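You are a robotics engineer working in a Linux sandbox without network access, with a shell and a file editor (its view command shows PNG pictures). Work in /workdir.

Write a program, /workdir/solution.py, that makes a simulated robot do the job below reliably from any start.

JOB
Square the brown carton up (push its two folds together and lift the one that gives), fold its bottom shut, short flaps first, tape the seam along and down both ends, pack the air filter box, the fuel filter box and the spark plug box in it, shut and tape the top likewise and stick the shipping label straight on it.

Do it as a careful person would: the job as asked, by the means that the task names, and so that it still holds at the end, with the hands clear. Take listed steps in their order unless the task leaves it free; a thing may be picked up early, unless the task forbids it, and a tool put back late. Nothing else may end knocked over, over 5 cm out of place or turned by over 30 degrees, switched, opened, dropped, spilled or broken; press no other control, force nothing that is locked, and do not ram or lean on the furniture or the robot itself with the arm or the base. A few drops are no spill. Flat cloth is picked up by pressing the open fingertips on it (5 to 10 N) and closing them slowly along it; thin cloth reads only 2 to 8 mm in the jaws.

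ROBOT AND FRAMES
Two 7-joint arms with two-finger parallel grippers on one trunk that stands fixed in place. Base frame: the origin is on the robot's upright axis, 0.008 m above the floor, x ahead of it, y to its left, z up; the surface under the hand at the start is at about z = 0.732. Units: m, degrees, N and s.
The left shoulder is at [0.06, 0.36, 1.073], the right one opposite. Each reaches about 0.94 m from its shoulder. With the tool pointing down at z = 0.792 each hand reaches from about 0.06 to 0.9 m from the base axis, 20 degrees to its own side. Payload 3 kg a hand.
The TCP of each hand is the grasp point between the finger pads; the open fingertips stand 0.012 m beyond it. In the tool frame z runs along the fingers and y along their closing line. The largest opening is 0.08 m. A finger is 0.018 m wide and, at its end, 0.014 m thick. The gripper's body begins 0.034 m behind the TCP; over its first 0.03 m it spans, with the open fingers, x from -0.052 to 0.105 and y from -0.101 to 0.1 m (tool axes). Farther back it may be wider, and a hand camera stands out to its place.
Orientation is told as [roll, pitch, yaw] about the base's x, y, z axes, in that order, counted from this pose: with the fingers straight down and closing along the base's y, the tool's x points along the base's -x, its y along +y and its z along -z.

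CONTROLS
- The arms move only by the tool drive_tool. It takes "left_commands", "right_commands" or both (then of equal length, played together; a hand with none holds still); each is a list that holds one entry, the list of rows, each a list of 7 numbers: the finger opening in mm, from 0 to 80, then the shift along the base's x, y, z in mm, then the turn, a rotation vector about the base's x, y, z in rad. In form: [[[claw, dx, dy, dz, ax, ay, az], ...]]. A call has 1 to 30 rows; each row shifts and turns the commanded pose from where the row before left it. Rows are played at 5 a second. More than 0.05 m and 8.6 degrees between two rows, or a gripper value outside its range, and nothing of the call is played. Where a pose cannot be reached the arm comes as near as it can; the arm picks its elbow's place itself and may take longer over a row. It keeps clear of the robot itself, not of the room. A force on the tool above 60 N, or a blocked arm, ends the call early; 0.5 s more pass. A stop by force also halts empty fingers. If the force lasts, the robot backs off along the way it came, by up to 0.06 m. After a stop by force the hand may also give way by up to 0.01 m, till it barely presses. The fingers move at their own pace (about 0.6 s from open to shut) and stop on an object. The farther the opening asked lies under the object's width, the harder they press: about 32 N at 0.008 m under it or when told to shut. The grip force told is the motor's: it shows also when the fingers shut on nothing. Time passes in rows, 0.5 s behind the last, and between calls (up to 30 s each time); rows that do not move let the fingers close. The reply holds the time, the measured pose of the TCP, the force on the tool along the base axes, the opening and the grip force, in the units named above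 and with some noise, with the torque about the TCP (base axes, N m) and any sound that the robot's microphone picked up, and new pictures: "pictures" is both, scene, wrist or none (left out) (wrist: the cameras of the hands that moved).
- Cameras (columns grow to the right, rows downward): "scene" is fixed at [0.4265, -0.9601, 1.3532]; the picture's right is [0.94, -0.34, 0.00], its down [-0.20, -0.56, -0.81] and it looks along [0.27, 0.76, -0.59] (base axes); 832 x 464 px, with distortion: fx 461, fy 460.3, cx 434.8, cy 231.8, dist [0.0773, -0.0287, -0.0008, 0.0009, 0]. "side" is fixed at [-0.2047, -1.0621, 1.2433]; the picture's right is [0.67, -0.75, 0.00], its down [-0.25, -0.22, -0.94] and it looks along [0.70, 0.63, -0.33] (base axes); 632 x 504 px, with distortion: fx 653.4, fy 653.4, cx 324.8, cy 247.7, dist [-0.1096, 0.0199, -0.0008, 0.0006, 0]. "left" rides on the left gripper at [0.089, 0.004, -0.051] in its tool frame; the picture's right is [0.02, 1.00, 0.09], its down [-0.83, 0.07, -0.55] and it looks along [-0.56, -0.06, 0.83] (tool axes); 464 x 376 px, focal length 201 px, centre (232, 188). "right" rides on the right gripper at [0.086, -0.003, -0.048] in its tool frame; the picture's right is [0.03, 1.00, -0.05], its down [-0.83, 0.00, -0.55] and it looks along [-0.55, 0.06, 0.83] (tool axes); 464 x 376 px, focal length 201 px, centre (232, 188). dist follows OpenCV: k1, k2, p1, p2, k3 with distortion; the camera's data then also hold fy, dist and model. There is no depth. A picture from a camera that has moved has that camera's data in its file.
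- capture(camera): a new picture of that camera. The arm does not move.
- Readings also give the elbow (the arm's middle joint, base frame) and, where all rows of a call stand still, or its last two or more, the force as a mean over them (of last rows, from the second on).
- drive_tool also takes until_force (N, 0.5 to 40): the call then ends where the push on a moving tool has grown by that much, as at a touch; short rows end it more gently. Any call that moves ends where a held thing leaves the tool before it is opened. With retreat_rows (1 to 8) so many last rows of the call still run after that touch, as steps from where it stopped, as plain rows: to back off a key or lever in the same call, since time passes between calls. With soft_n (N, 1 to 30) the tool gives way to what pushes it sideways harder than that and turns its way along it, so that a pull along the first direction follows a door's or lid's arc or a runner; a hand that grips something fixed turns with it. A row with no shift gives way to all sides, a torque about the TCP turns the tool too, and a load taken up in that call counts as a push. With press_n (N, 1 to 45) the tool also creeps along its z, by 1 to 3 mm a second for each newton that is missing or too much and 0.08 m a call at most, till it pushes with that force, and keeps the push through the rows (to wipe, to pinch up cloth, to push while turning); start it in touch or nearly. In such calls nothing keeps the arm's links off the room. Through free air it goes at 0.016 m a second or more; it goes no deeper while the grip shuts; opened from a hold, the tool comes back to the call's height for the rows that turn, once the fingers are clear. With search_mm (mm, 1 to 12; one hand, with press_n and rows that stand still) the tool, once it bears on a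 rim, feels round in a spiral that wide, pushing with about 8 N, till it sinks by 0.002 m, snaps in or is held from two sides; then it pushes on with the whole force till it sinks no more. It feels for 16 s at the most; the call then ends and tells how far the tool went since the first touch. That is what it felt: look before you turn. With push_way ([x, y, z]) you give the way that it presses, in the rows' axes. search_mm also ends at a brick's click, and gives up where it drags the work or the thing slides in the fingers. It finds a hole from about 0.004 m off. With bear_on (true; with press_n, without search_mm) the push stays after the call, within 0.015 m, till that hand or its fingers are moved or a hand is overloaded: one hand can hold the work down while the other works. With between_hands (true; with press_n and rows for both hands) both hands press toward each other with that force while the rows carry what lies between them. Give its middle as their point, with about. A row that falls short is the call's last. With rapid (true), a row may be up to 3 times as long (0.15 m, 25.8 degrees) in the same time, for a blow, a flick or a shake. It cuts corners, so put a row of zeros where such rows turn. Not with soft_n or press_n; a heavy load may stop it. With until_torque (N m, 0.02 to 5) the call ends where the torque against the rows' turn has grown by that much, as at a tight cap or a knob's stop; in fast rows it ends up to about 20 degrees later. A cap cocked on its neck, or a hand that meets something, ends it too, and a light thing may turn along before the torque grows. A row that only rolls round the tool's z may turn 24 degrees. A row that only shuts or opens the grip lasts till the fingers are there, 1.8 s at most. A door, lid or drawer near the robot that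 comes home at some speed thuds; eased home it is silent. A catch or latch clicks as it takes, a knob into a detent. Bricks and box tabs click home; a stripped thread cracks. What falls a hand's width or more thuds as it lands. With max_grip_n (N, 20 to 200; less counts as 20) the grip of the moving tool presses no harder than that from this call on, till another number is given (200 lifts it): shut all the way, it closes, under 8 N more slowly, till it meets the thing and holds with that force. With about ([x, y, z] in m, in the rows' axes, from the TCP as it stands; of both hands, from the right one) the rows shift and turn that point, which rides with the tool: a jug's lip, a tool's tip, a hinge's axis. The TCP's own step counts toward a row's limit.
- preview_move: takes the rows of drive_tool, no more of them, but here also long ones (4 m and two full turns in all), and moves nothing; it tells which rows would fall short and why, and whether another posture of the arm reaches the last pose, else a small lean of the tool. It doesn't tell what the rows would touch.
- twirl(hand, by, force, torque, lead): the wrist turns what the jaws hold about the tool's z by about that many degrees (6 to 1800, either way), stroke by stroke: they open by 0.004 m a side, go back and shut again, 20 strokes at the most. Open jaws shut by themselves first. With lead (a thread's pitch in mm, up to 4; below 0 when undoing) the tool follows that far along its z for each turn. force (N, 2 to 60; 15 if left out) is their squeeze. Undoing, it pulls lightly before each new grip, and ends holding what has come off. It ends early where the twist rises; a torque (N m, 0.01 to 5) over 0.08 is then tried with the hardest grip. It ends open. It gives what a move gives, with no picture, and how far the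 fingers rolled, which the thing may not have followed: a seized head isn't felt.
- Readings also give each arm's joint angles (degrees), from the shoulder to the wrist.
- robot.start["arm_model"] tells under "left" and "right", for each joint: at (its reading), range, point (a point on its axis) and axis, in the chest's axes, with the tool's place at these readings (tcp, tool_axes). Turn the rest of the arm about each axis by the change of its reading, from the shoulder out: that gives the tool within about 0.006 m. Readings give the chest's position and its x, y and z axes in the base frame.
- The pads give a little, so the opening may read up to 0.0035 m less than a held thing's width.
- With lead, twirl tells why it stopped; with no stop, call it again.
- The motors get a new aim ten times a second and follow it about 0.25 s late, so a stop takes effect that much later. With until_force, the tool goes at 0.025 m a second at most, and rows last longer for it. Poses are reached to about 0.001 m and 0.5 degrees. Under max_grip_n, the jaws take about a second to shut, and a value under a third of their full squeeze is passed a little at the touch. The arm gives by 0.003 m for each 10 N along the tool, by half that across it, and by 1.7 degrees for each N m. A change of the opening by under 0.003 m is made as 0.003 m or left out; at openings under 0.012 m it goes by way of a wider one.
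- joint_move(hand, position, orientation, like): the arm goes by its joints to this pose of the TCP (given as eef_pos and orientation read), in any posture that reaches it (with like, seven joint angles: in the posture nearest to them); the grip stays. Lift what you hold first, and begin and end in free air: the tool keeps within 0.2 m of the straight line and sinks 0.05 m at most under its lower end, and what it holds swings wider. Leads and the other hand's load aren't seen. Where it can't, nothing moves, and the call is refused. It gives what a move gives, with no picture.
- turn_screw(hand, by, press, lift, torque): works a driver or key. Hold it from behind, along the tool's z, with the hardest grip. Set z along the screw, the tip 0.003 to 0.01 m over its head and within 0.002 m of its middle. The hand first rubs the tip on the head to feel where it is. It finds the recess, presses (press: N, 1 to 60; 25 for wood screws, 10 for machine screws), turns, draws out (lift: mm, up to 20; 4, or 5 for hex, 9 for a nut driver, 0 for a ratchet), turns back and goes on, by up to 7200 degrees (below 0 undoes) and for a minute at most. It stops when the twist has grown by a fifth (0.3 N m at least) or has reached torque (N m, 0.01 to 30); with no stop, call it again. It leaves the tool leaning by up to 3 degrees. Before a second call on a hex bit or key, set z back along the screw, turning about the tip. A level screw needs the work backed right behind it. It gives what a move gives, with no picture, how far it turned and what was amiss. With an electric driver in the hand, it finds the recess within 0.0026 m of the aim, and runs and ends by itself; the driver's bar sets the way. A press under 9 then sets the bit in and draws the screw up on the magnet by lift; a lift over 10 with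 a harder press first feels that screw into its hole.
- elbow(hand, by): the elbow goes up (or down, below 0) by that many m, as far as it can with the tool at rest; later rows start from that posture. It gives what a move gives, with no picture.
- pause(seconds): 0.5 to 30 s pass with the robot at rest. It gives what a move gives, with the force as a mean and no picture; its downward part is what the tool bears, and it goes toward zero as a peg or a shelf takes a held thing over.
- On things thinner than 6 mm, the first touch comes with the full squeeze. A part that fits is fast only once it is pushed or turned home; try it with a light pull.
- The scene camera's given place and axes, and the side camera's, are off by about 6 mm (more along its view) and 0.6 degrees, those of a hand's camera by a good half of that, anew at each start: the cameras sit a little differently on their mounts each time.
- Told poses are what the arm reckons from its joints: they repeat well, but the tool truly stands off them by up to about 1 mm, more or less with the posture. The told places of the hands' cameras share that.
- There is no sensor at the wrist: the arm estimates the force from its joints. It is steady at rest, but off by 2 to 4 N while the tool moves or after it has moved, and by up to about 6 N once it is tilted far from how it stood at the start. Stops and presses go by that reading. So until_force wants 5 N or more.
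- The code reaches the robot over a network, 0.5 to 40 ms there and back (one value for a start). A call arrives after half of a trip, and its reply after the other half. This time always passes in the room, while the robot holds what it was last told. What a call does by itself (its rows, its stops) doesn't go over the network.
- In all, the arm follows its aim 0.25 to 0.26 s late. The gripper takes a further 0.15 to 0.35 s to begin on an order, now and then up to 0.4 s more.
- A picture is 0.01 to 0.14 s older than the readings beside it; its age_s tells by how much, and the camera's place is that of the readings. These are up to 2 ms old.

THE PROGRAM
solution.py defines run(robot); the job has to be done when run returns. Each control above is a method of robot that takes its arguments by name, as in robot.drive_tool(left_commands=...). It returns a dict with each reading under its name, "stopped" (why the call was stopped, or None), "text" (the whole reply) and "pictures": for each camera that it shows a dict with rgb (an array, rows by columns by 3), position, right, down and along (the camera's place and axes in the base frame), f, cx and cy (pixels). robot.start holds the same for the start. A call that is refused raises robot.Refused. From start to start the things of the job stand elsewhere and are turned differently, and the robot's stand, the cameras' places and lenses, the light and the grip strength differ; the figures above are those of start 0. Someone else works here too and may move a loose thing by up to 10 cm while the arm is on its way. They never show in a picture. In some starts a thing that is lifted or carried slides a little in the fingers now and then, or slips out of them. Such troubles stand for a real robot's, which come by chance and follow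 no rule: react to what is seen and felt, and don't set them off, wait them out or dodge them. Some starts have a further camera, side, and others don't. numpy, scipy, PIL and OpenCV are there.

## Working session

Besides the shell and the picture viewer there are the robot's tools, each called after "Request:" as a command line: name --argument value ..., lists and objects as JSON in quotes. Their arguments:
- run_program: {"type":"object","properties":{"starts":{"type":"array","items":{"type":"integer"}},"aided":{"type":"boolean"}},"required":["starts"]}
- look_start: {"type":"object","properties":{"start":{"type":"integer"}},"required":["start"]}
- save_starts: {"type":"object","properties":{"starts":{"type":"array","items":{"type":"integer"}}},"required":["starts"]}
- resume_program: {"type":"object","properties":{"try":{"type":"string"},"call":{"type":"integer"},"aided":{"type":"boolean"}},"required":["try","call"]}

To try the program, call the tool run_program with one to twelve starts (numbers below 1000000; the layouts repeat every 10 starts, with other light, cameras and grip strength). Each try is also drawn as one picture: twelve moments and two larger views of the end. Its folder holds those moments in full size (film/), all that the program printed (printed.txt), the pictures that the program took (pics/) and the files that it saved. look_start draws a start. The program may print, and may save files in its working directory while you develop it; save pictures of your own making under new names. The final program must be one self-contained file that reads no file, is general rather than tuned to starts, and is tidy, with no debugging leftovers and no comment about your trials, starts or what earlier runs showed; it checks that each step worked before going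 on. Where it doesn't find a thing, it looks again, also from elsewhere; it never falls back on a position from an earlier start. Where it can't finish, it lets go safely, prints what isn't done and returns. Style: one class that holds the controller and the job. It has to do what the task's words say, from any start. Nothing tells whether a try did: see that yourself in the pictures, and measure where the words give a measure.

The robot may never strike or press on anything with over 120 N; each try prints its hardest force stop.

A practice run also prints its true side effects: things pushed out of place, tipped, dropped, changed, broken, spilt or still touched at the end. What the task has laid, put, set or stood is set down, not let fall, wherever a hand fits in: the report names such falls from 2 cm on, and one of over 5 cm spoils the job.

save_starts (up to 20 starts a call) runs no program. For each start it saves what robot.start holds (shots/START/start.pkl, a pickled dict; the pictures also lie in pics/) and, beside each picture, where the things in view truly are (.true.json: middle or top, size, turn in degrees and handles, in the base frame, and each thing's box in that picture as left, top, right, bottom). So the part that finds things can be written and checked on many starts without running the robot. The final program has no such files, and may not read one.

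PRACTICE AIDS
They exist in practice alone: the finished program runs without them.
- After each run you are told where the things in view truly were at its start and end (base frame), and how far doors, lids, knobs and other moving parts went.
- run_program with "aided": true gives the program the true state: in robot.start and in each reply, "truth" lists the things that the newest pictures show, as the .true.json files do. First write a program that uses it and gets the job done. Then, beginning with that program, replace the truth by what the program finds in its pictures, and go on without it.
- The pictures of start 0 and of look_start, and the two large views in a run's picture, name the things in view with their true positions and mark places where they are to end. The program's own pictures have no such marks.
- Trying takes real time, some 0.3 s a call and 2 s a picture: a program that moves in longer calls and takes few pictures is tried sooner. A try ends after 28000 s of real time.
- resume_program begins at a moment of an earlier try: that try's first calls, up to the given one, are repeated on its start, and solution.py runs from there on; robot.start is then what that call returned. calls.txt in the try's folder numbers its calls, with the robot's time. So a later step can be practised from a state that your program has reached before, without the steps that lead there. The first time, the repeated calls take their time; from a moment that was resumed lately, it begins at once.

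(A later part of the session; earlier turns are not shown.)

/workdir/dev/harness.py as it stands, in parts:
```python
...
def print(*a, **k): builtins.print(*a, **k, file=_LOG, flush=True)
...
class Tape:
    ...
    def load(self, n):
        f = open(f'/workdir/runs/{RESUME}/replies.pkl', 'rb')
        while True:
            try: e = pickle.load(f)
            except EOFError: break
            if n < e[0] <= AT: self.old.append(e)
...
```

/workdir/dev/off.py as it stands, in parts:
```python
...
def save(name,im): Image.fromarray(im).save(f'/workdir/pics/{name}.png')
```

```bash
cd /workdir && ls runs | tail -12 && ls runs/155_start210 runs/155_start210/film && ls runs/155_start210/pics | grep png | wc -l && ls runs/155_start210/pics | grep png | tr '\n' ' ' && cat runs/155_start210/printed.txt
```

```text
154_start188
154_start189
155_start210
155_start211
155_start212
155_start213
155_start214
155_start215
155_start216
155_start217
155_start218
155_start219
runs/155_start210:
calls.txt
film
film.png
pics
printed.txt
solution.py

runs/155_start210/film:
00_0s.png
01_47s.png
02_109s.png
03_160s.png
04_233s.png
05_331s.png
06_533s.png
07_760s.png
08_937s.png
09_1097s.png
10_1353s.png
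11_1508s.png
176
000_left.png 000_right.png 000_scene.png 000_side.png 003_right.png 006_left.png 008_left.png 011_right.png 022_right.png 024_left.png 026_left.png 029_right.png 034_right.png 036_left.png 038_left.png 041_right.png 053_right.png 055_left.png 057_left.png 060_right.png 065_left.png 068_left.png 070_left.png 073_right.png 075_right.png 078_right.png 080_right.png 082_left.png 085_left.png 087_right.png 090_left.png 092_right.png 096_left.png 099_left.png 116_left.png 118_left.png 120_right.png 124_left.png 127_left.png 145_left.png 150_left.png 152_right.png 154_right.png 157_right.png 163_right.png 175_right.png 177_left.png 179_right.png 182_left.png 193_left.png 196_left.png 199_left.png 214_left.png 216_right.png 225_right.png 229_left.png 232_left.png 234_left.png 236_right.png 238_right.png 240_right.png 242_left.png 245_right.png 250_left.png 251_right.png 270_left.png 273_right.png 278_left.png 279_right.png 287_left.png 291_right.png 296_left.png 297_right.png 310_left.png 312_right.png 314_left.png 316_right.png 320_left.png 321_right.png 327_left.png 329_right.png 336_left.png 337_right.png 348_left.png 350_right.png 353_left.png 354_right.png 360_left.png 362_right.png 366_left.png 368_right.png 371_right.png 374_right.png 383_left.png 385_left.png 387_left.png 391_left.png 392_right.png 429_right.png 431_left.png 434_right.png 436_left.png 438_right.png 443_left.png 444_right.png 452_left.png 456_right.png 461_left.png 462_right.png 469_left.png 474_right.png 477_left.png 478_right.png 483_left.png 485_right.png 487_left.png 489_right.png 491_left.png 493_right.png 497_left.png 500_left.png 512_left.png 518_left.png 520_left.png 522_right.png 525_left.png 527_right.png 530_left.png 533_left.png 546_left.png 552_left.png 554_left.png 557_right.png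 559_left.png 561_right.png 564_left.png 567_left.png 581_left.png 587_left.png 590_left.png 592_right.png 598_left.png 599_right.png 609_left.png 611_right.png 614_left.png 615_right.png 620_left.png 622_right.png 627_left.png 629_right.png 631_right.png 634_right.png 639_right.png 650_left.png 652_left.png 654_left.png 658_left.png 659_right.png 697_right.png 699_left.png 703_right.png 705_left.png 707_right.png 710_right.png 713_right.png 717_right.png 722_left.png 737_right.png 749_right.png 753_left.png 755_right.png 757_right.png 760_right.png 765_right.png 775_right.png survey: something has been moved to where the table was felt
The carton is packed, taped and labelled.
```

```bash
cd /workdir && cat dev/off.py | head -80; wc solution.py; md5sum solution.py; ls runs/155_start210/*.py 2>/dev/null
```

```text
# exec: job(run, step) -> Dev object with the recorded state; pic(j, run, n) -> view from a clean run's picture
import sys,os,glob,tempfile,json
os.chdir(tempfile.mkdtemp())
exec(''.join(open(f).read() for f in sorted(glob.glob('/workdir/src/*.py')))+open('/workdir/dev/harness.py').read())
_LOG=sys.stdout
from PIL import Image
def job(run,step):
    j=Dev.__new__(Dev); j.__dict__.update(pickle.load(open(glob.glob(f'/workdir/runs/{run}*')[0]+f'/step{step}.pkl','rb'))); j.truth={}; return j
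def pic(j,run,n,gap=.08):
    p=glob.glob(glob.glob(f'/workdir/runs/{run}*')[0]+f'/pics/{n:03d}_*.png')[0]; hand=p[:-4].split('_')[-1]
    d=json.load(open(p[:-3]+'json')); d['rgb']=np.array(Image.open(p).convert('RGB')); told=camera_pose(d)
    return j.developed(dict(d,hand=hand,told=told,tool=within(told,inverse(j.mount[hand])),gap=gap,other=np.radians([-8,-17,1,145,0,52,-7.]),n=n))
def overlay(view,boxes,colour,zoom=5,pad=25):
    P=np.vstack([project(view,corners(b)) for b in boxes]); lo=np.maximum(P.min(0)-pad,0).astype(int); hi=np.minimum(P.max(0)+pad,[464,376]).astype(int)
    out=[]
    for im in (view['rgb'],np.dstack([likeness(view,colour)*255]*3).astype(np.uint8)):
        im=cv2.resize(im[lo[1]:hi[1],lo[0]:hi[0]],None,fx=zoom,fy=zoom,interpolation=cv2.INTER_NEAREST)
        f=lambda p:tuple(((p-lo+.5)*zoom).astype(int).tolist())
        o,l,px,nm,n=outline_matches(view,boxes,colour,3)
        for b in boxes:
            for a,c in EDGES: cv2.line(im,f(project(view,b[0]+a*b[2]@b[1].T)),f(project(view,b[0]+c*b[2]@b[1].T)),(255,0,0),1)
        for p in px: cv2.circle(im,f(p),3,(255,0,255),-1)
        out.append(im)
    return np.hstack(out)
def state(run,step):
    j=job(run,step); j.dir=glob.glob(f'/workdir/runs/{run}*')[0]; return j
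def vw(j,n): return j.developed(pickle.load(open(f'{j.dir}/v{n}.pkl','rb')))
def sheet(ims,cols):
    h,w=max(i.shape[0] for i in ims),max(i.shape[1] for i in ims); ims=[np.pad(i,((0,h-i.shape[0]+2),(0,w-i.shape[1]+2),(0,0))) for i in ims]
    ims+=[0*ims[0]]*(-len(ims)%cols); return np.vstack([np.hstack(ims[i:i+cols]) for i in range(0,len(ims),cols)])
def save(name,im): Image.fromarray(im).save(f'/workdir/pics/{name}.png')
  2145  14199 117879 solution.py
c7c5a015ac47b42fe3efee3335f34ff2  solution.py
runs/155_start210/solution.py
```

```bash
cd /workdir && md5sum runs/155_start21*/solution.py | awk '{print $1}' | sort | uniq -c; python3 - <<'E'
import glob
from PIL import Image
for d in sorted(glob.glob('runs/155_start21*')):
    print(d, Image.open(d+'/film.png').size, Image.open(glob.glob(d+'/film/11_*')[0]).size)
E
grep -n "def " solution.py | tr -s ' ' | tr '\n' ';'
```

```text
     10 c7c5a015ac47b42fe3efee3335f34ff2
runs/155_start210 (1280, 1000) (640, 400)
runs/155_start211 (1280, 1000) (640, 400)
runs/155_start212 (1280, 1000) (640, 400)
runs/155_start213 (1280, 1000) (640, 400)
runs/155_start214 (1280, 1000) (640, 400)
runs/155_start215 (1280, 1000) (640, 400)
runs/155_start216 (1280, 1000) (640, 400)
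runs/155_start217 (1280, 1000) (640, 400)
runs/155_start218 (1280, 1000) (640, 400)
runs/155_start219 (1280, 1000) (640, 400)
59:def unit(v):;63:def cos(degrees):;67:def sin(degrees):;71:def turn(axis, degrees):;75:def rotvec(axes):;79:def heading(v):;83:def wrap(degrees, about=0.0, period=360.0):;87:def aim(z, x):;94:def within(frame, thing):;99:def inverse(pose):;103:def placed(frame, paths):;107:def blend(a, b, share):;112:def apart(a, b):;117:def shifted(point, by):;121:def opened(point, opening):;125:def filled(box, radius=0.012):;133:def placed_spheres(frame, spheres):;137:def distances(spheres, boxes):;147:def clearance(spheres, boxes):;151:def separation(spheres, others):;159:def joint_turn(angle, about):;169:def arm_frames(hand, joints):;180:def arm_spheres(hand, joints, opening=80, load=()):;191:def postures(hand, path, count=110):;219:def easiest(hand, path, count=110):;226:def within_reach(hand, pose):;233:def raised(hand, pose, level):;237:def first_posture(hand, path, now, other_arm, inertia=0.01):;255:def at_fold(side, lean, x, z):;261:def at_lifted_fold(angle, inward, down, lean=0):;265:def raising_paths(start):;283:def clamping_paths(axis, half, stages, slope=9):;295:def pinching_paths(middle, angles, rise, opening):;307:def long_flap_paths(middle, stages):;318:def pulling_out(angle, radius=0.05):;322:def pushing_in(angle):;330:def short_flap_paths(middle, stages):;343:def on_lid(middle, x, y, rise, lean=0, opening=80):;349:def gun_at(middle, x, rise, slope):;355:def gun_lying(height, slope, roll=0):;361:def gun_grip(lean=8, tilt=0, way=-1):;366:def flipping_path(end=-0.04, length=0.292):;373:def box_grip(size, way, lean=PACKING_LEAN, along=0):;383:def pressing(point, yaw, lean, opening):;389:def box_presses(box, way):;396:def box_pushes(box, way, opening=0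):;409:def gun_presses(stance):;417:def settled(grip, tilt=0):;423:def label_grip(x, rise, pitch, opening, way):;428:def peeling_path(way):;435:def laying_path(way):;440:def pinning_grips(hand):;445:def packing_poses(name, hand, base):;457:def joined(*many):;463:def level_frame(x, y, yaw, z):;467:def place_of(frame):;471:def carton_tube(angle, upper, lower):;487:def lying_carton(angle):;492:def standing_carton(middle, angle, flaps):;498:def block(size, x=0.0, y=0.0, base=0.0):;502:def drum(middle, radius, half, count=8):;526:def squaring_work():;534:def sliding_room(start, end):;539:def closing_work():;560:def flipping_work():;564:def labelling_work():;580:def camera_pose(picture):;584:def project(view, points):;590:def sample(image, pixels, outside=0):;596:def corners(box):;600:def rays_meet(eye, rays, boxes, reach=np.inf):;609:def covered(view, pixels, boxes):;615:def in_sight(view, points):;620:def tones(rgb):;625:def above(value, limit, width):;629:def likeness(view, colour):;648:def unhidden(view, other_arm):;668:def footprints(views, colour, levels):;681:def stencil(boxes, yaw, grow=0.0):;690:def mean_under(chart, weights):;694:def stands_out(chart, boxes, yaw):;700:def best_place(score, yaws):;707:def outline_points(boxes, owner, local):;712:def outline_matches(view, boxes, colour, reach):;748:def corrected(told, error):;752:def fit_outline(views, shape, colour, guess, spread, reaches=(12, 7, 4, 3), camera=None):;759: def seen(scaled):;763: def misses(scaled):;786: def __init__(self, robot):;807: def call(self, control, **arguments):;817: def pose(self, hand):;821: def joints(self, hand):;824: def force(self, hand):;827: def squeeze(self, hand):;830: def gap(self, hand):;835: def move(self, paths, step=0.04, swing=8.0, hold=0, slack=0.014, **options):;868: def still_holds(self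):;875: def lose_load(self):;881: def nudge(self, hand, by, **options):;884: def grip(self, hand, opening, force=200):;887: def obstacles(self, *left_out):;890: def arm(self, hand, joints):;900: def arm_now(self, hand):;903: def route(self, hand, path):;910: def way(leave, arrive):;931: def travel(self, hand, path, beside=False):;953: def zero_aim(self, hand):;957: def swing_to(self, hand, pose, posture):;969: def travel_both(self, paths):;974: def retire(self, hand, aside=0.42):;979: def picture(self, hand):;984: def developed(self, view):;992: def view_from(self, hand, eye, target, body=None):;1006: def balance_colours(self, views):;1020: def find_table_edges(self, views):;1025: def edge(yaw, cells):;1037: def inset(self, points):;1041: def model(self, name, form):;1064: def note(self, name, frame, form=None):;1073: def search(self, name, views):;1078: def chart(colour, *heights):;1108: def in_carton(self, place):;1111: def resting(self, name, place):;1122: def shape(self, name, values):;1126: def fit(self, name, views, place, form=None):;1142: def likely_forms(self, name):;1147: def locate(self, name, views):;1166: def has_moved(self, name, view):;1174: def check_gun_grip(self, view):;1179: def slipped(values):;1182: def shape(values):;1194: def overview(self, shift=0.0, ahead=0.2):;1200: def flanking_views(self, name):;1205: def further_views(self, name):;1214: def find(self, name, views=None):;1218: def find_all(self, views):;1224: def confirm_carton(self):;1231: def calibrate_cameras(self):;1240: def camera(view, values):;1254: def burden(self, frame, paths, room, footing):;1266: def best_place_for(self, work, places, reluctance):;1268: def cost(place):;1276: def scraping(self, goal):;1282: def next_push(self, goal):;1290: def choose_places(self):;1295: def sliding(place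):;1307: def grips(self, name):;1318: def handiness(self, name, frame):;1322: def grip_costs(self, grips, frame, obstacles):;1336: def release(self, name, hand, grip, frame):;1345: def free_places(self, near, radius):;1352: def awkwardness(self, name, frame):;1363: def handy_place(self, name, presses):;1367: def cost(slide):;1383: def place_clear_of(self, name):;1389: def cost(shift):;1397: def parking_place(self, name):;1419: def touch(self, hand, way, force=6):;1426: def grip_gently(self, hand, width):;1442: def reach_for(self, name, choose):;1465: def take(self, name, choose):;1481: def best_grip(self, name, bias):;1489: def put(self, hand, frame):;1497: def leave(self, hand, frame):;1506: def let_go(self, hand, opening):;1510: def drag(self, name, goal, presses, force):;1531: def draw_near(self, name):;1541: def relocate(self, name, frame):;1542: def bias(hand, grip, _):;1547: def flip_gun(self):;1551: def reluctance(place):;1568: def park(self, name, tolerance=0.8):;1587: def clear_away(self, name):;1591: def back_off(self):;1607: def attempt(self, step, *arguments, tries=4):;1620: def survey(self):;1638: def clear_work_area(self):;1643: def make_room(self):;1647: def slide_carton(self):;1665: def square_up(self):;1693: def clamp_carton(self, axis, half, begin, rolls, height, goal, end):;1708: def stand_on_flaps(self):;1718: def carry_carton(self, goal, angle):;1723: def pinch(share, rise, opening):;1740: def shift_carton(self, goal):;1746: def bring_carton(self, goal):;1756: def turn_lengthwise(self):;1762: def work_flaps(self, make_paths, *legs, dwell=0):;1772: def spread_long_flaps(self):;1785: def fold_short_flaps(self):;1801: def fold_long_flaps(self):;1812: def view_carton(self, hand, eye, target, body=None):;1817: def gun_path(self, *stages):;1819: def point(x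, rise, slope, twist=0):;1824: def lid_path(self, *stages):;1827: def fetch_gun(self):;1842: def press_roller(self, *stage):;1849: def press_on_end(self, x, rise, slope):;1863: def press_on_lid(self, x):;1873: def lay_tape(self):;1892: def tape_far_end(self):;1905: def tape_near_end(self):;1917: def lay_gun_down(self, frame):;1928: def tape_shows(self):;1942: def tape_seam(self):;1949: def turn_over(self):;1963: def in_carton_frame(self, name):;1966: def packing_path(self, name, hand, grip):;1972: def stowed(self, name):;1979: def spread_fingers(self, hand, path):;1985: def pack(self, name):;1986: def bias(hand, grip, _):;2016: def label_place(self):;2019: def clear_feeder(self):;2021: def gap(place):;2033: def peel_label(self):;2035: def cost(choice):;2058: def pinning_pose(self, hand, place):;2067: def stick_label(self):;2085: def look_at_lid(self, hand):;2091: def press_label(self):;2105: def tidy_up(self):;2110: def steps(self):;2133: def run(self):;2144:def run(robot):;
```

View /workdir/runs/155_start210/film.png

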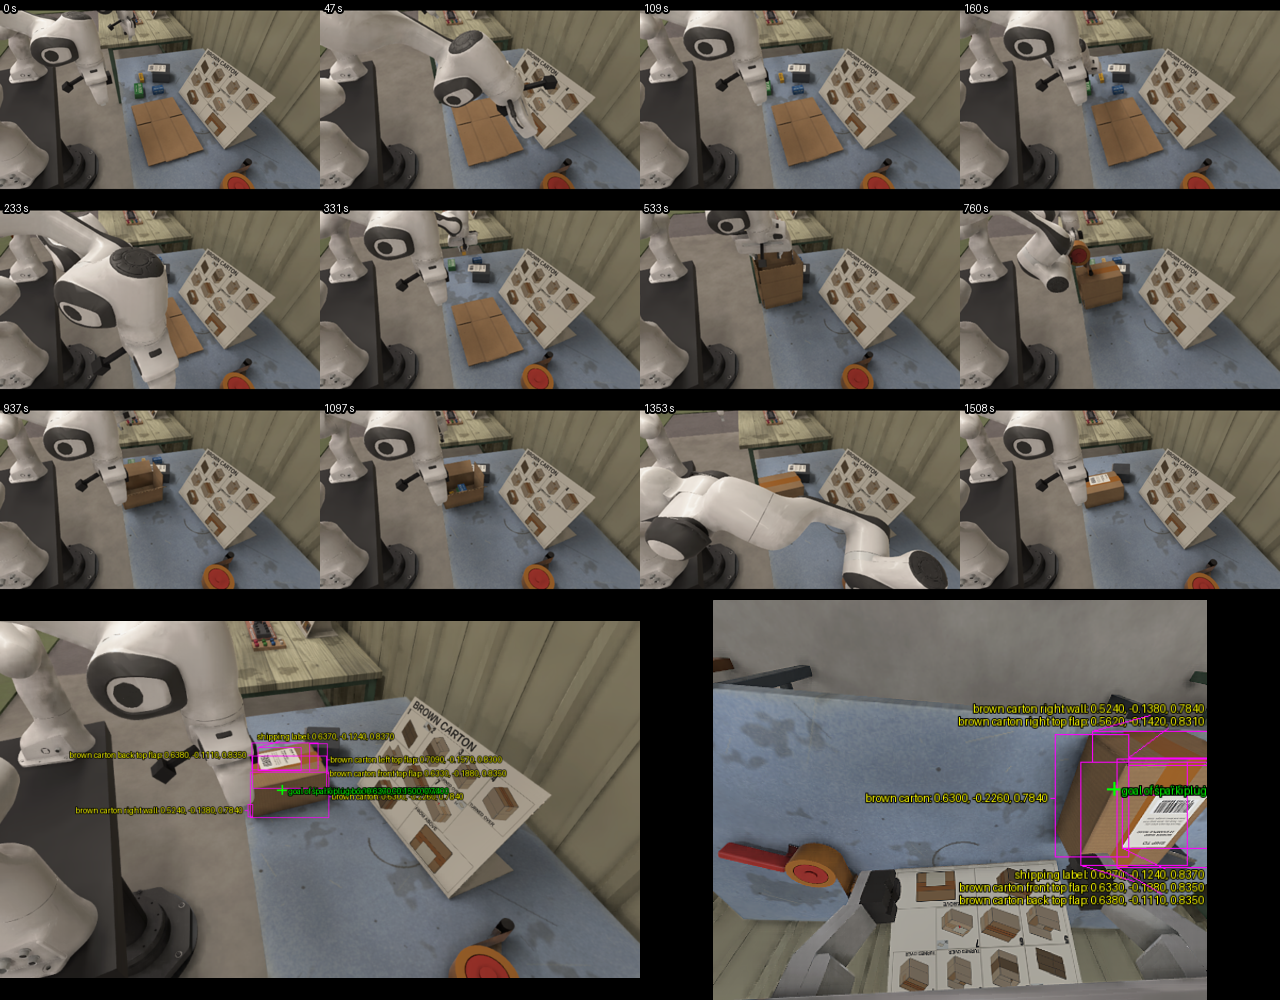

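```bash
cd /workdir && sed -n 1812,1817p solution.py && sed -n 1928,1948p solution.py && sed -n 2016,2019p solution.py && sed -n 2067,2145p solution.py; cat runs/155_start210/pics/444_right.json; tail -5 runs/155_start210/calls.txt | cut -c1-200
```

```text
    def view_carton(self, hand, eye, target, body=None):
        """A view whose places are told from the middle of the lid."""
        origin, axes = shifted(self.frames['carton'], (self.middle + LID) * Z)
        return self.view_from(hand, origin + axes @ eye, origin + axes @ target, None if body is None else axes @ body)

    def gun_path(self, *stages):
    def tape_shows(self):
        """Whether the long flaps lie shut and a strip stands out from the card along the seam and down both ends."""
        views = [self.view_carton(hand, (-0.2 * SIDE[hand], 0, 0.11), -0.08 * SIDE[hand] * X) for hand in HANDS]
        self.find('carton', views)
        origin, axes = shifted(self.frames['carton'], (self.middle + LID) * Z)
        for line in [np.linspace(-0.1 * X, 0.1 * X, 21)] + [np.linspace((x, 0, -0.012), (x, 0, -0.04), 8) for x in (-ON_END, ON_END)]:
            points, shows = origin + (line[:, None] + np.outer((-0.04, -0.01, 0.01, 0.04), Y)) @ axes.T, False
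            for view in views if line[0, 2] == 0 else [views[int(line[0, 0] > 0)]]:
                tone = sample(cv2.blur(view['tones'], (5, 3)), project(view, points))
                shows |= np.linalg.norm(tone[:, [1, 2]] - tone[:, [0, 3]], axis=-1).min(1) > 0.05
            if shows.mean() < 0.7:
                return False
        return min(self.forms['carton'][1::2]) > 80

    def tape_seam(self):
        self.attempt(self.fetch_gun)
        self.lay_tape()
        self.attempt(self.lay_gun_down, self.gun_rest)
        if not self.tape_shows():
            raise RuntimeError('the tape does not lie as it should')

    def label_place(self):
        return within(self.frames['carton'], LABEL_PLACE)

    def clear_feeder(self):
    def stick_label(self):
        """Lays the label on the lid, where the other hand pins it while the fingers are peeled off its glue."""
        for hand, (_, grip) in list(self.held.items()):
            other, laying = OTHER[hand], laying_path(np.sign(grip[1][1, 0]))
            self.travel(hand, [within(self.label_place(), point) for point in laying])
            self.find('carton', [self.view_carton(other, (0, -0.22 * SIDE[hand], 0.2), 0 * X)])
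            place = self.label_place()
            self.move({hand: [within(place, point) for point in laying]}, step=0.005)
            pin = self.pinning_pose(other, place)
            over = shifted(pin, 0.045 * Z)
            self.travel(other, [shifted(over, 0.1 * SIDE[other] * Y), over, pin])
            self.move({other: [over]})
            self.move({other: [shifted(pin, -0.004 * Z)]}, step=0.004, hold=1)
            self.let_go(hand, 16)
            self.nudge(hand, place[1] @ [-0.06, 0, 0], step=0.003)
            self.nudge(hand, place[1] @ [-0.08, 0, 0.05], step=0.01, slack=0.1)
            self.move({other: [over]}, step=0.005)

    def look_at_lid(self, hand):
        views = [self.view_carton(hand, (0, 0.03 * SIDE[hand], 0.24), 0 * X)]
        self.find('carton', views)
        self.note('label', self.label_place())
        return views

    def press_label(self):
        hand = 'left' if self.label_place()[0][1] > 0 else 'right'
        self.retire(OTHER[hand])
        self.look_at_lid(hand)
        presses = [within(self.label_place(), (x * X + (TIP + rise) * Z, TOOL_DOWN, 36)) for x in (0.04, 0, -0.04) for rise in (0.04, -0.007, 0.02)]
        self.travel(hand, presses)
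        for i in range(0, len(presses), 3):
            self.move({hand: presses[i:i + 2]}, step=0.005, hold=3, until_force=30)
            self.move({hand: presses[i + 2:i + 3]}, step=0.006)
        if not self.locate('label', self.look_at_lid(hand)) or not self.in_carton(self.frames['label'][0]):
            raise RuntimeError('the label does not show on the lid')
        if abs(wrap(place_of(self.frames['label'])[2] - place_of(self.frames['carton'])[2])) > 8:
            self.flaws.append('sticking the label on straight')

    def tidy_up(self):
        self.lay_gun_down(self.homes['gun'])
        for hand in HANDS:
            self.retire(hand)

    def steps(self):
        return [('finding the things', self.survey),
                ('making room', self.make_room),
                ('drawing the carton near', self.slide_carton),
                ('checking the cameras', self.calibrate_cameras),
                ('squaring the carton up', self.square_up),
                ('standing it bottom up', self.stand_on_flaps),
                ('turning it lengthwise', self.turn_lengthwise),
                ('folding the short bottom flaps', self.fold_short_flaps),
                ('folding the long bottom flaps', self.fold_long_flaps),
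                ('taping the bottom', self.tape_seam),
                ('turning the carton over', self.turn_over),
                ('opening its top', self.spread_long_flaps),
                *[('packing the ' + name, self.pack, name) for name in GOODS],
                ('folding the short top flaps', self.fold_short_flaps),
                ('folding the long top flaps', self.fold_long_flaps),
                ('taping the top', self.tape_seam),
                ('making way to the label', self.clear_feeder),
                ('peeling the label off', self.peel_label),
                ('sticking it on', self.stick_label),
                ('pressing it down', self.press_label),
                ('putting the tape gun back', self.tidy_up)]

    def run(self):
        steps = self.steps()
        for i, (_, *step) in enumerate(steps):
            try:
                self.attempt(*step)
            except RuntimeError:
                self.flaws += [name for name, *_ in steps[i:]]
                break
        print('Not done: ' + ', '.join(self.flaws) if self.flaws else 'The carton is packed, taped and labelled.')


def run(robot):
    CartonPacker(robot).run()
{"position": [0.5577, -0.3041, 0.9175], "right": [0.7706, -0.0841, 0.6317], "down": [0.3687, -0.7497, -0.5495], "along": [0.5197, 0.6564, -0.5468], "f": 207.4, "cx": 232.0, "cy": 188.0, "age_s": 0.026}715 1499.4 s drive_tool
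716 1500.7 s drive_tool
717 1500.7 s capture
718 1504.7 s joint_move
719 1507.8 s joint_move
```

```bash
cd /workdir && python3 - <<'E'
import glob,json,numpy as np
from PIL import Image,ImageDraw
ims=[]
for d in sorted(glob.glob('runs/155_start21*')):
    im=Image.open(glob.glob(d+'/film/11_*')[0]).convert('RGB')
    ImageDraw.Draw(im).text((300,5),d[-3:],fill=(255,255,0))
    ims.append(im)
S=Image.new('RGB',(640*3,400*4))
for i,im in enumerate(ims): S.paste(im,(640*(i%3),400*(i//3)))
S.save('pics/final155_ends.png')
for p in sorted(glob.glob('runs/155_start210/pics/*.json')):
    n=int(p.split('/')[-1][:3])
    if 385<=n<=445 or n>=690:
        d=json.load(open(p)); print(p.split('/')[-1],np.round(d['position'],2),np.round(d['along'],2))
E
```

```text
385_left.json [ 0.39 -0.11  1.06] [ 0.86 -0.14 -0.5 ]
387_left.json [ 0.53 -0.14  1.11] [ 0.98 -0.11 -0.16]
391_left.json [ 0.46 -0.14  0.97] [ 0.56 -0.05 -0.82]
392_right.json [ 0.81 -0.2   1.26] [ 0.    0.7  -0.71]
429_right.json [ 0.64 -0.9   0.88] [ 0.44  0.56 -0.7 ]
431_left.json [ 0.43 -0.14  1.02] [ 0.85 -0.06 -0.52]
434_right.json [ 0.83 -0.17  1.02] [-0.85  0.06 -0.52]
436_left.json [0.51 0.07 1.1 ] [ 0.4  -0.73 -0.56]
438_right.json [ 0.51 -0.37  1.1 ] [ 0.39  0.73 -0.56]
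443_left.json [0.57 0.01 0.92] [ 0.44 -0.76 -0.48]
444_right.json [ 0.56 -0.3   0.92] [ 0.52  0.66 -0.55]
697_right.json [ 0.64 -0.9   0.89] [ 0.44  0.56 -0.7 ]
699_left.json [ 0.44 -0.13  0.95] [ 0.85 -0.09 -0.52]
703_right.json [ 0.83 -0.17  0.95] [-0.85  0.08 -0.52]
705_left.json [0.69 0.19 1.04] [ 0.4  -0.73 -0.56]
707_right.json [ 0.69 -0.25  1.04] [ 0.4   0.73 -0.56]
710_right.json [ 0.72 -0.02  1.01] [ 0.22 -0.09 -0.97]
713_right.json [ 0.64 -0.04  0.91] [ 0.91  0.19 -0.38]
717_right.json [ 0.68 -0.06  0.96] [ 0.91  0.19 -0.38]
722_left.json [0.66 0.07 1.04] [-0.08 -0.85 -0.52]
737_right.json [ 0.63 -0.18  1.08] [-0.16  0.06 -0.98]
749_right.json [ 0.63 -0.18  1.08] [-0.17  0.06 -0.98]
753_left.json [ 0.47 -0.31  1.01] [ 0.47 -0.84 -0.26]
755_right.json [ 0.59 -0.96  1.01] [ 0.43  0.7  -0.57]
757_right.json [ 0.64 -0.9   0.89] [ 0.45  0.55 -0.7 ]
760_right.json [ 0.64 -0.9   0.8 ] [ 0.45  0.55 -0.71]
765_right.json [ 0.64 -0.9   0.89] [ 0.45  0.55 -0.7 ]
775_right.json [ 0.66 -0.95  0.91] [ 0.66  0.42 -0.62]
```

View /workdir/pics/final155_ends.png

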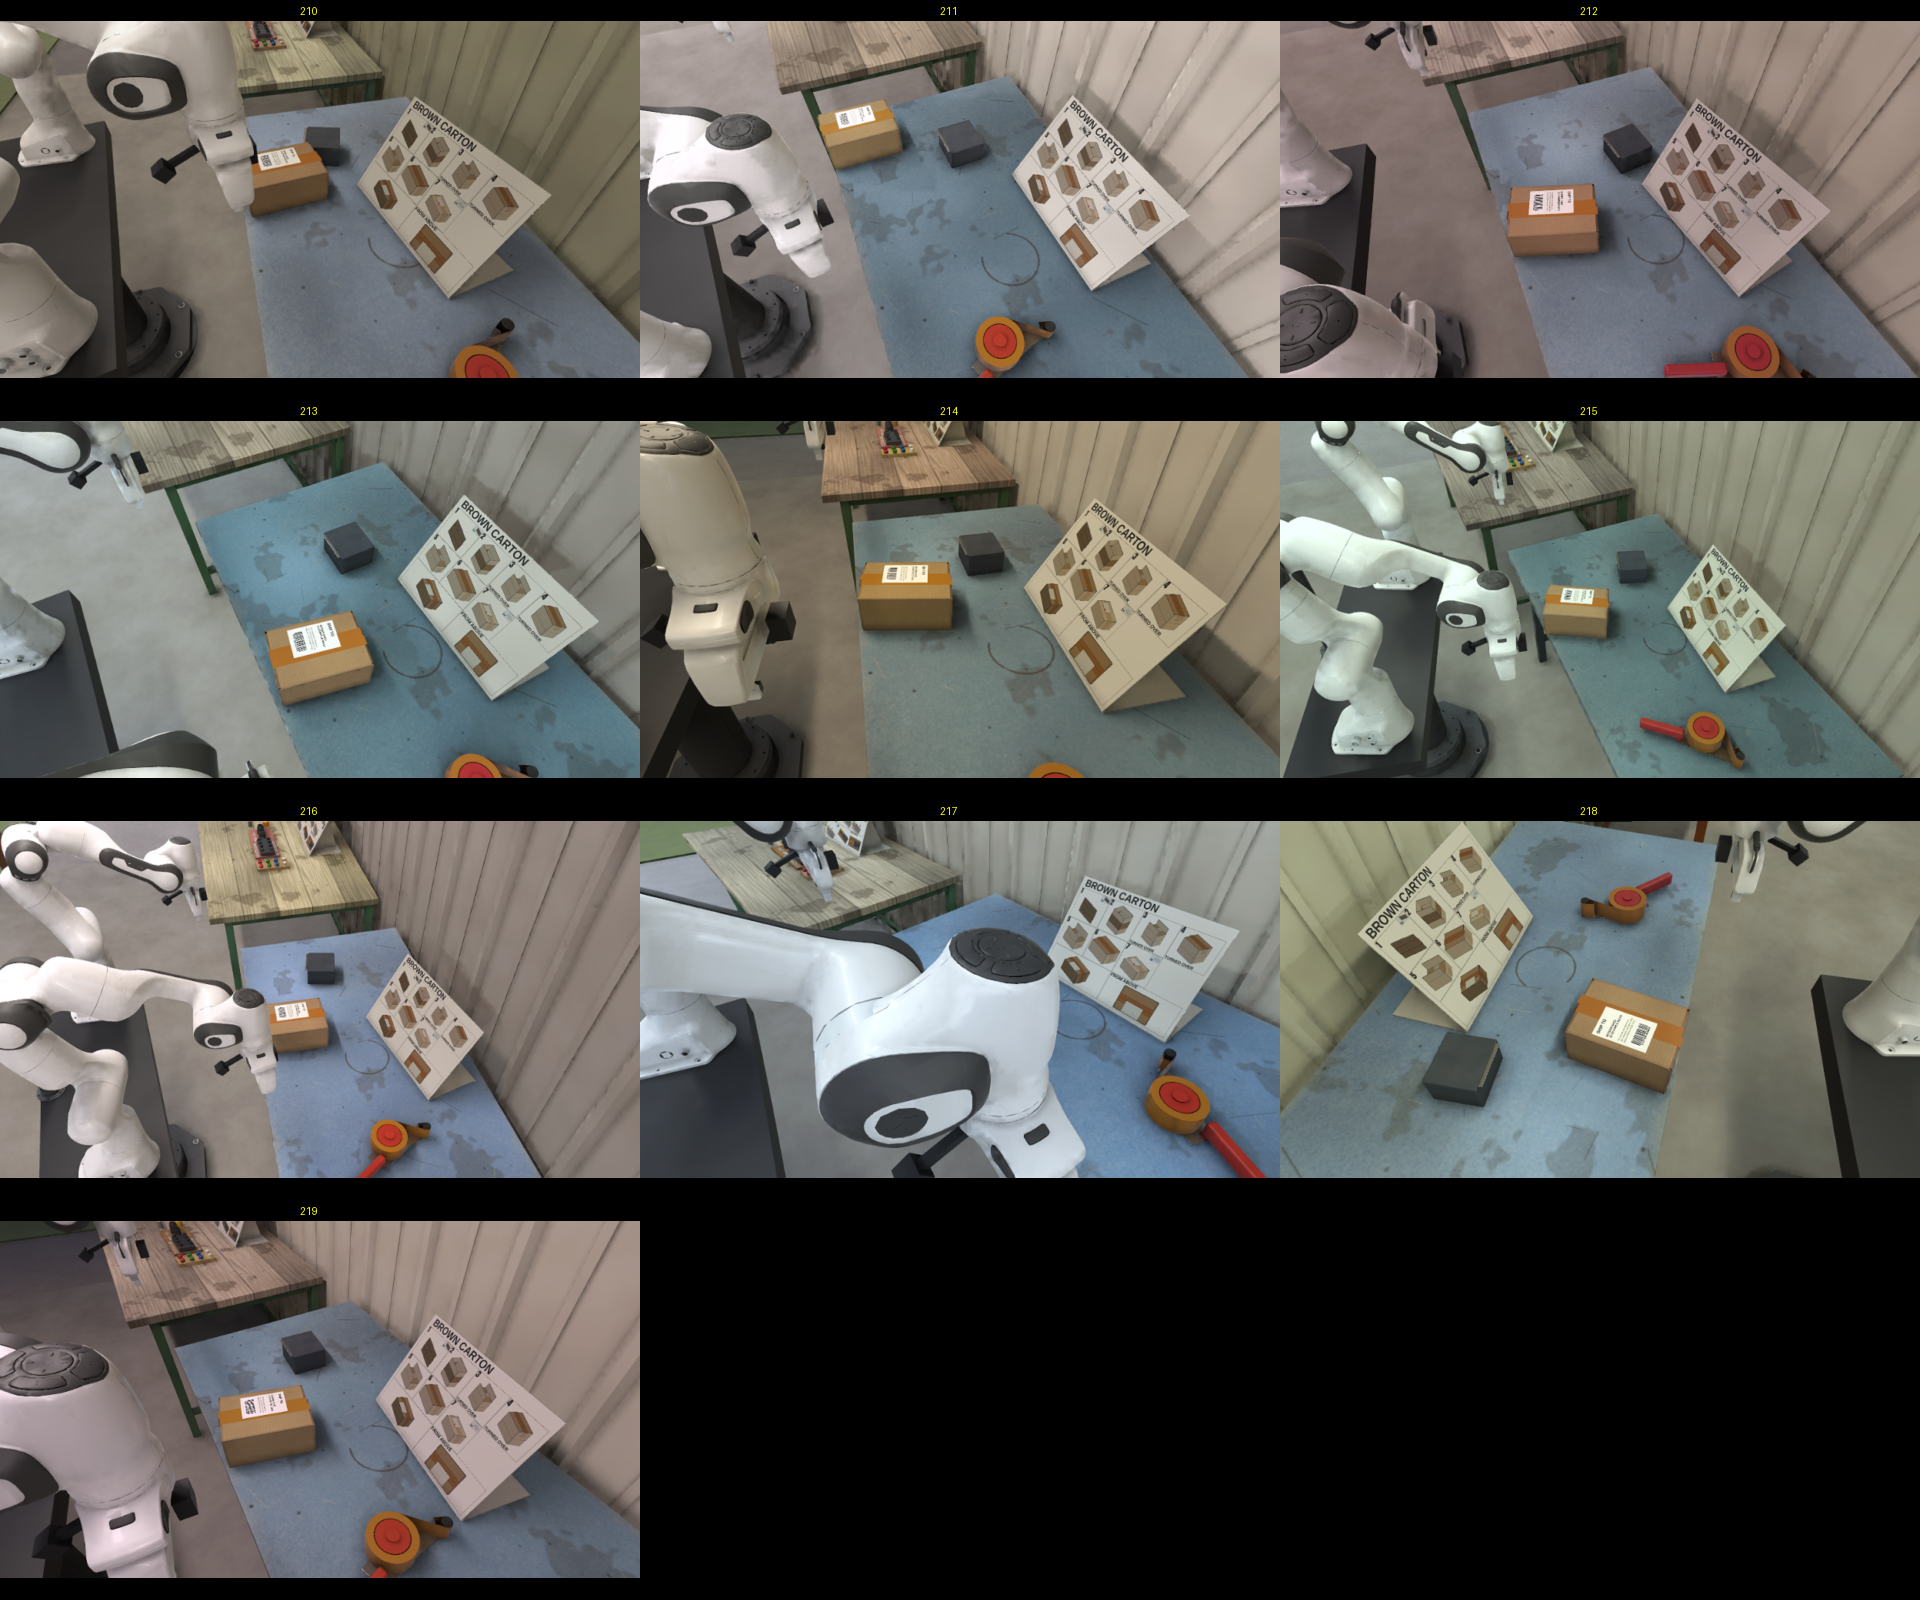

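```bash
cd /workdir && python3 - <<'E'
import glob,json,numpy as np
from PIL import Image,ImageDraw
rows=[]
for d in sorted(glob.glob('runs/155_start21*')):
    ps=[p for p in sorted(glob.glob(d+'/pics/*.json'),key=lambda p:int(p.split('/')[-1].split('_')[0])) if ('left' in p or 'right' in p) and 'true' not in p]
    D=[json.load(open(p)) for p in ps]
    pairs=[]
    for i in range(len(ps)-1):
        a,b=np.array(D[i]['along']),np.array(D[i+1]['along'])
        dist=np.linalg.norm(np.array(D[i]['position'])-D[i+1]['position'])
        if 'left' in ps[i] and 'right' in ps[i+1] and abs(a[2]+.52)<.02 and abs(b[2]+.52)<.02 and a[:2]@b[:2]<-.7 and abs(dist-.4)<.02:
            pairs+= [ps[i],ps[i+1]]
    last=ps.index(pairs[-1])
    lid=[p for p,x in zip(ps[last:],D[last:]) if x['along'][2]<-.975 ][-1:]
    print(d,[p.split('/')[-1] for p in pairs+lid])
    row=[]
    for p in pairs+lid:
        im=Image.open(p[:-4]+'png').convert('RGB').crop((62,60,402,376))
        ImageDraw.Draw(im).text((5,5),d[-3:]+' '+p.split('/')[-1][:-5],fill=(255,255,0))
        row.append(im)
    rows.append(row)
for k in range(2):
    S=Image.new('RGB',(342*5,318*5))
    for r,row in enumerate(rows[5*k:5*k+5]):
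        for c,im in enumerate(row[:5]): S.paste(im,(342*c,318*r))
    S.save(f'pics/final155_tape{k}.png')
E
```

```text
runs/155_start210 ['431_left.json', '434_right.json', '699_left.json', '703_right.json', '749_right.json']Traceback (most recent call last):
  File "<stdin>", line 13, in <module>
IndexError: list index out of range
```

View /workdir/pics/final155_tape0.png

```text
The path /workdir/pics/final155_tape0.png does not exist. Please provide a valid path.
```

View /workdir/pics/final155_tape1.png

```text
The path /workdir/pics/final155_tape1.png does not exist. Please provide a valid path.
```

```bash
cd /workdir && cat > dev/finalsheet.py <<'E'
import glob,json,numpy as np
from PIL import Image,ImageDraw
rows=[]
for d in sorted(glob.glob('runs/155_start21*')):
    ps=[p for p in sorted(glob.glob(d+'/pics/*.json'),key=lambda p:int(p.split('/')[-1].split('_')[0])) if ('left' in p or 'right' in p) and 'true' not in p]
    D=[json.load(open(p)) for p in ps]
    pairs=[]
    for i in range(len(ps)-1):
        a,b=np.array(D[i]['along']),np.array(D[i+1]['along'])
        gap=np.array(D[i]['position'])-D[i+1]['position']
        if 'left' in ps[i] and 'right' in ps[i+1] and abs(a[2]+.52)<.1 and abs(b[2]+.52)<.1 and a[:2]@b[:2]<-.6 and abs(np.linalg.norm(gap)-.4)<.05:
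            pairs+= [ps[i],ps[i+1]]
    lid=[p for p,x in zip(ps,D) if x['along'][2]<-.97 ][-1:]
    print(d,len(ps),ps[-1].split('/')[-1],[p.split('/')[-1] for p in pairs+lid])
    row=[]
    for p in pairs+lid:
        im=Image.open(p[:-4]+'png').convert('RGB').crop((62,60,402,376))
        ImageDraw.Draw(im).text((5,5),d[-3:]+' '+p.split('/')[-1][:-5],fill=(255,255,0))
        row.append(im)
    rows.append(row)
for k in range(2):
    S=Image.new('RGB',(342*5,318*5))
    for r,row in enumerate(rows[5*k:5*k+5]):
        for c,im in enumerate(row[:5]): S.paste(im,(342*c,318*r))
    S.save(f'pics/final155_tape{k}.png')
E
python3 dev/finalsheet.py; for d in runs/155_start21*; do echo $d $(ls $d/pics | wc -l); done
```

```text
runs/155_start210 174 775_right.json ['431_left.json', '434_right.json', '699_left.json', '703_right.json', '749_right.json']
runs/155_start211 161 717_right.json ['381_left.json', '384_right.json', '644_left.json', '647_right.json', '711_left.json']
runs/155_start212 188 807_right.json ['787_right.json']
runs/155_start213 155 661_right.json ['357_left.json', '360_right.json', '608_left.json', '610_right.json', '656_right.json']
runs/155_start214 155 663_right.json ['657_left.json']
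runs/155_start215 165 721_right.json ['702_left.json']
runs/155_start216 152 675_right.json ['669_right.json']
runs/155_start217 168 736_right.json ['711_left.json']
runs/155_start218 161 707_right.json ['376_left.json', '378_right.json', '636_left.json', '638_right.json', '701_right.json']
runs/155_start219 158 696_right.json ['644_left.json', '646_right.json', '691_right.json']
runs/155_start210 352
runs/155_start211 326
runs/155_start212 380
runs/155_start213 314
runs/155_start214 314
runs/155_start215 334
runs/155_start216 308
runs/155_start217 340
runs/155_start218 326
runs/155_start219 320
```

```bash
cd /workdir && sed -n 992,1005p solution.py; python3 - <<'E'
import glob,json,numpy as np
for s in (212,214,217):
    d=f'runs/155_start{s}'
    ps=[p for p in sorted(glob.glob(d+'/pics/*.json')) if ('left' in p or 'right' in p)]
    D=[json.load(open(p)) for p in ps]
    print(s)
    for i in range(len(ps)-1):
        a,b=np.array(D[i]['along']),np.array(D[i+1]['along'])
        if 'left' in ps[i] and 'right' in ps[i+1] and b[0]<-.4 and a[0]>.4:
            print(ps[i].split('/')[-1],ps[i+1].split('/')[-1],a.round(2),b.round(2),np.linalg.norm(np.array(D[i]['position'])-D[i+1]['position']).round(3))
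E
```

```text
    def view_from(self, hand, eye, target, body=None):
        """A view of a target from as near to a place as the arm gets, with the hand on the given side of its camera."""
        home = unit((SHOULDER[hand] - eye) * LEVEL)
        if body is None:
            body = home if unit(target - eye)[2] < -0.9 else (target - eye) * LEVEL
        poses = []
        for place in eye + np.arange(0, 0.4, 0.02)[:, None] * home:
            camera = aim(target - place, np.cross(body, target - place)) @ turn(X, -11)
            poses.append(opened(within((place, camera), inverse(self.mount[hand])), 80))
        joints, strain = easiest(hand, poses)
        tight = np.array([max(0.02 - clearance(spheres, self.obstacles()), 0) for spheres in arm_spheres(hand, joints)])
        self.travel(hand, [poses[np.argmin(strain + (tight / 0.01) ** 2 + 0.15 * np.arange(len(poses)))]])
        return self.picture(hand)

212
489_left.json 492_right.json [ 0.84 -0.15 -0.52] [-0.71  0.25 -0.65] 0.367
738_left.json 740_right.json [ 0.83 -0.21 -0.52] [-0.7   0.31 -0.65] 0.367
214
235_left.json 236_right.json [ 0.89 -0.09 -0.45] [-0.48  0.11 -0.87] 0.462
334_left.json 337_right.json [ 0.85 -0.1  -0.52] [-0.73  0.19 -0.66] 0.365
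513_left.json 514_right.json [ 0.89 -0.11 -0.45] [-0.48  0.11 -0.87] 0.467
608_left.json 611_right.json [ 0.84 -0.12 -0.52] [-0.72  0.23 -0.66] 0.367
217
397_left.json 399_right.json [ 0.85 -0.1  -0.52] [-0.73  0.19 -0.66] 0.366
663_left.json 665_right.json [ 0.84 -0.17 -0.52] [-0.71  0.27 -0.65] 0.368
```

```bash
cd /workdir && sed -i 's/abs(a\[2\]+.52)<.1 and abs(b\[2\]+.52)<.1 and a\[:2\]@b\[:2\]<-.6 and abs(np.linalg.norm(gap)-.4)<.05/abs(a[2]+.52)<.02 and -.8<b[2]<-.45 and a[:2]@b[:2]<-.5 and .32<np.linalg.norm(gap)<.43/' dev/finalsheet.py && python3 dev/finalsheet.py
```

```text
runs/155_start210 174 775_right.json ['431_left.json', '434_right.json', '699_left.json', '703_right.json', '749_right.json']
runs/155_start211 161 717_right.json ['381_left.json', '384_right.json', '644_left.json', '647_right.json', '711_left.json']
runs/155_start212 188 807_right.json ['213_left.json', '214_right.json', '489_left.json', '492_right.json', '738_left.json', '740_right.json', '787_right.json']
runs/155_start213 155 661_right.json ['357_left.json', '360_right.json', '608_left.json', '610_right.json', '656_right.json']
runs/155_start214 155 663_right.json ['197_left.json', '198_right.json', '334_left.json', '337_right.json', '608_left.json', '611_right.json', '657_left.json']
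runs/155_start215 165 721_right.json ['257_left.json', '258_right.json', '386_left.json', '389_right.json', '654_left.json', '656_right.json', '702_left.json']
runs/155_start216 152 675_right.json ['357_left.json', '359_right.json', '621_left.json', '623_right.json', '669_right.json']
runs/155_start217 168 736_right.json ['397_left.json', '399_right.json', '663_left.json', '665_right.json', '711_left.json']
runs/155_start218 161 707_right.json ['376_left.json', '378_right.json', '636_left.json', '638_right.json', '701_right.json']
runs/155_start219 158 696_right.json ['376_left.json', '379_right.json', '644_left.json', '646_right.json', '691_right.json']
```

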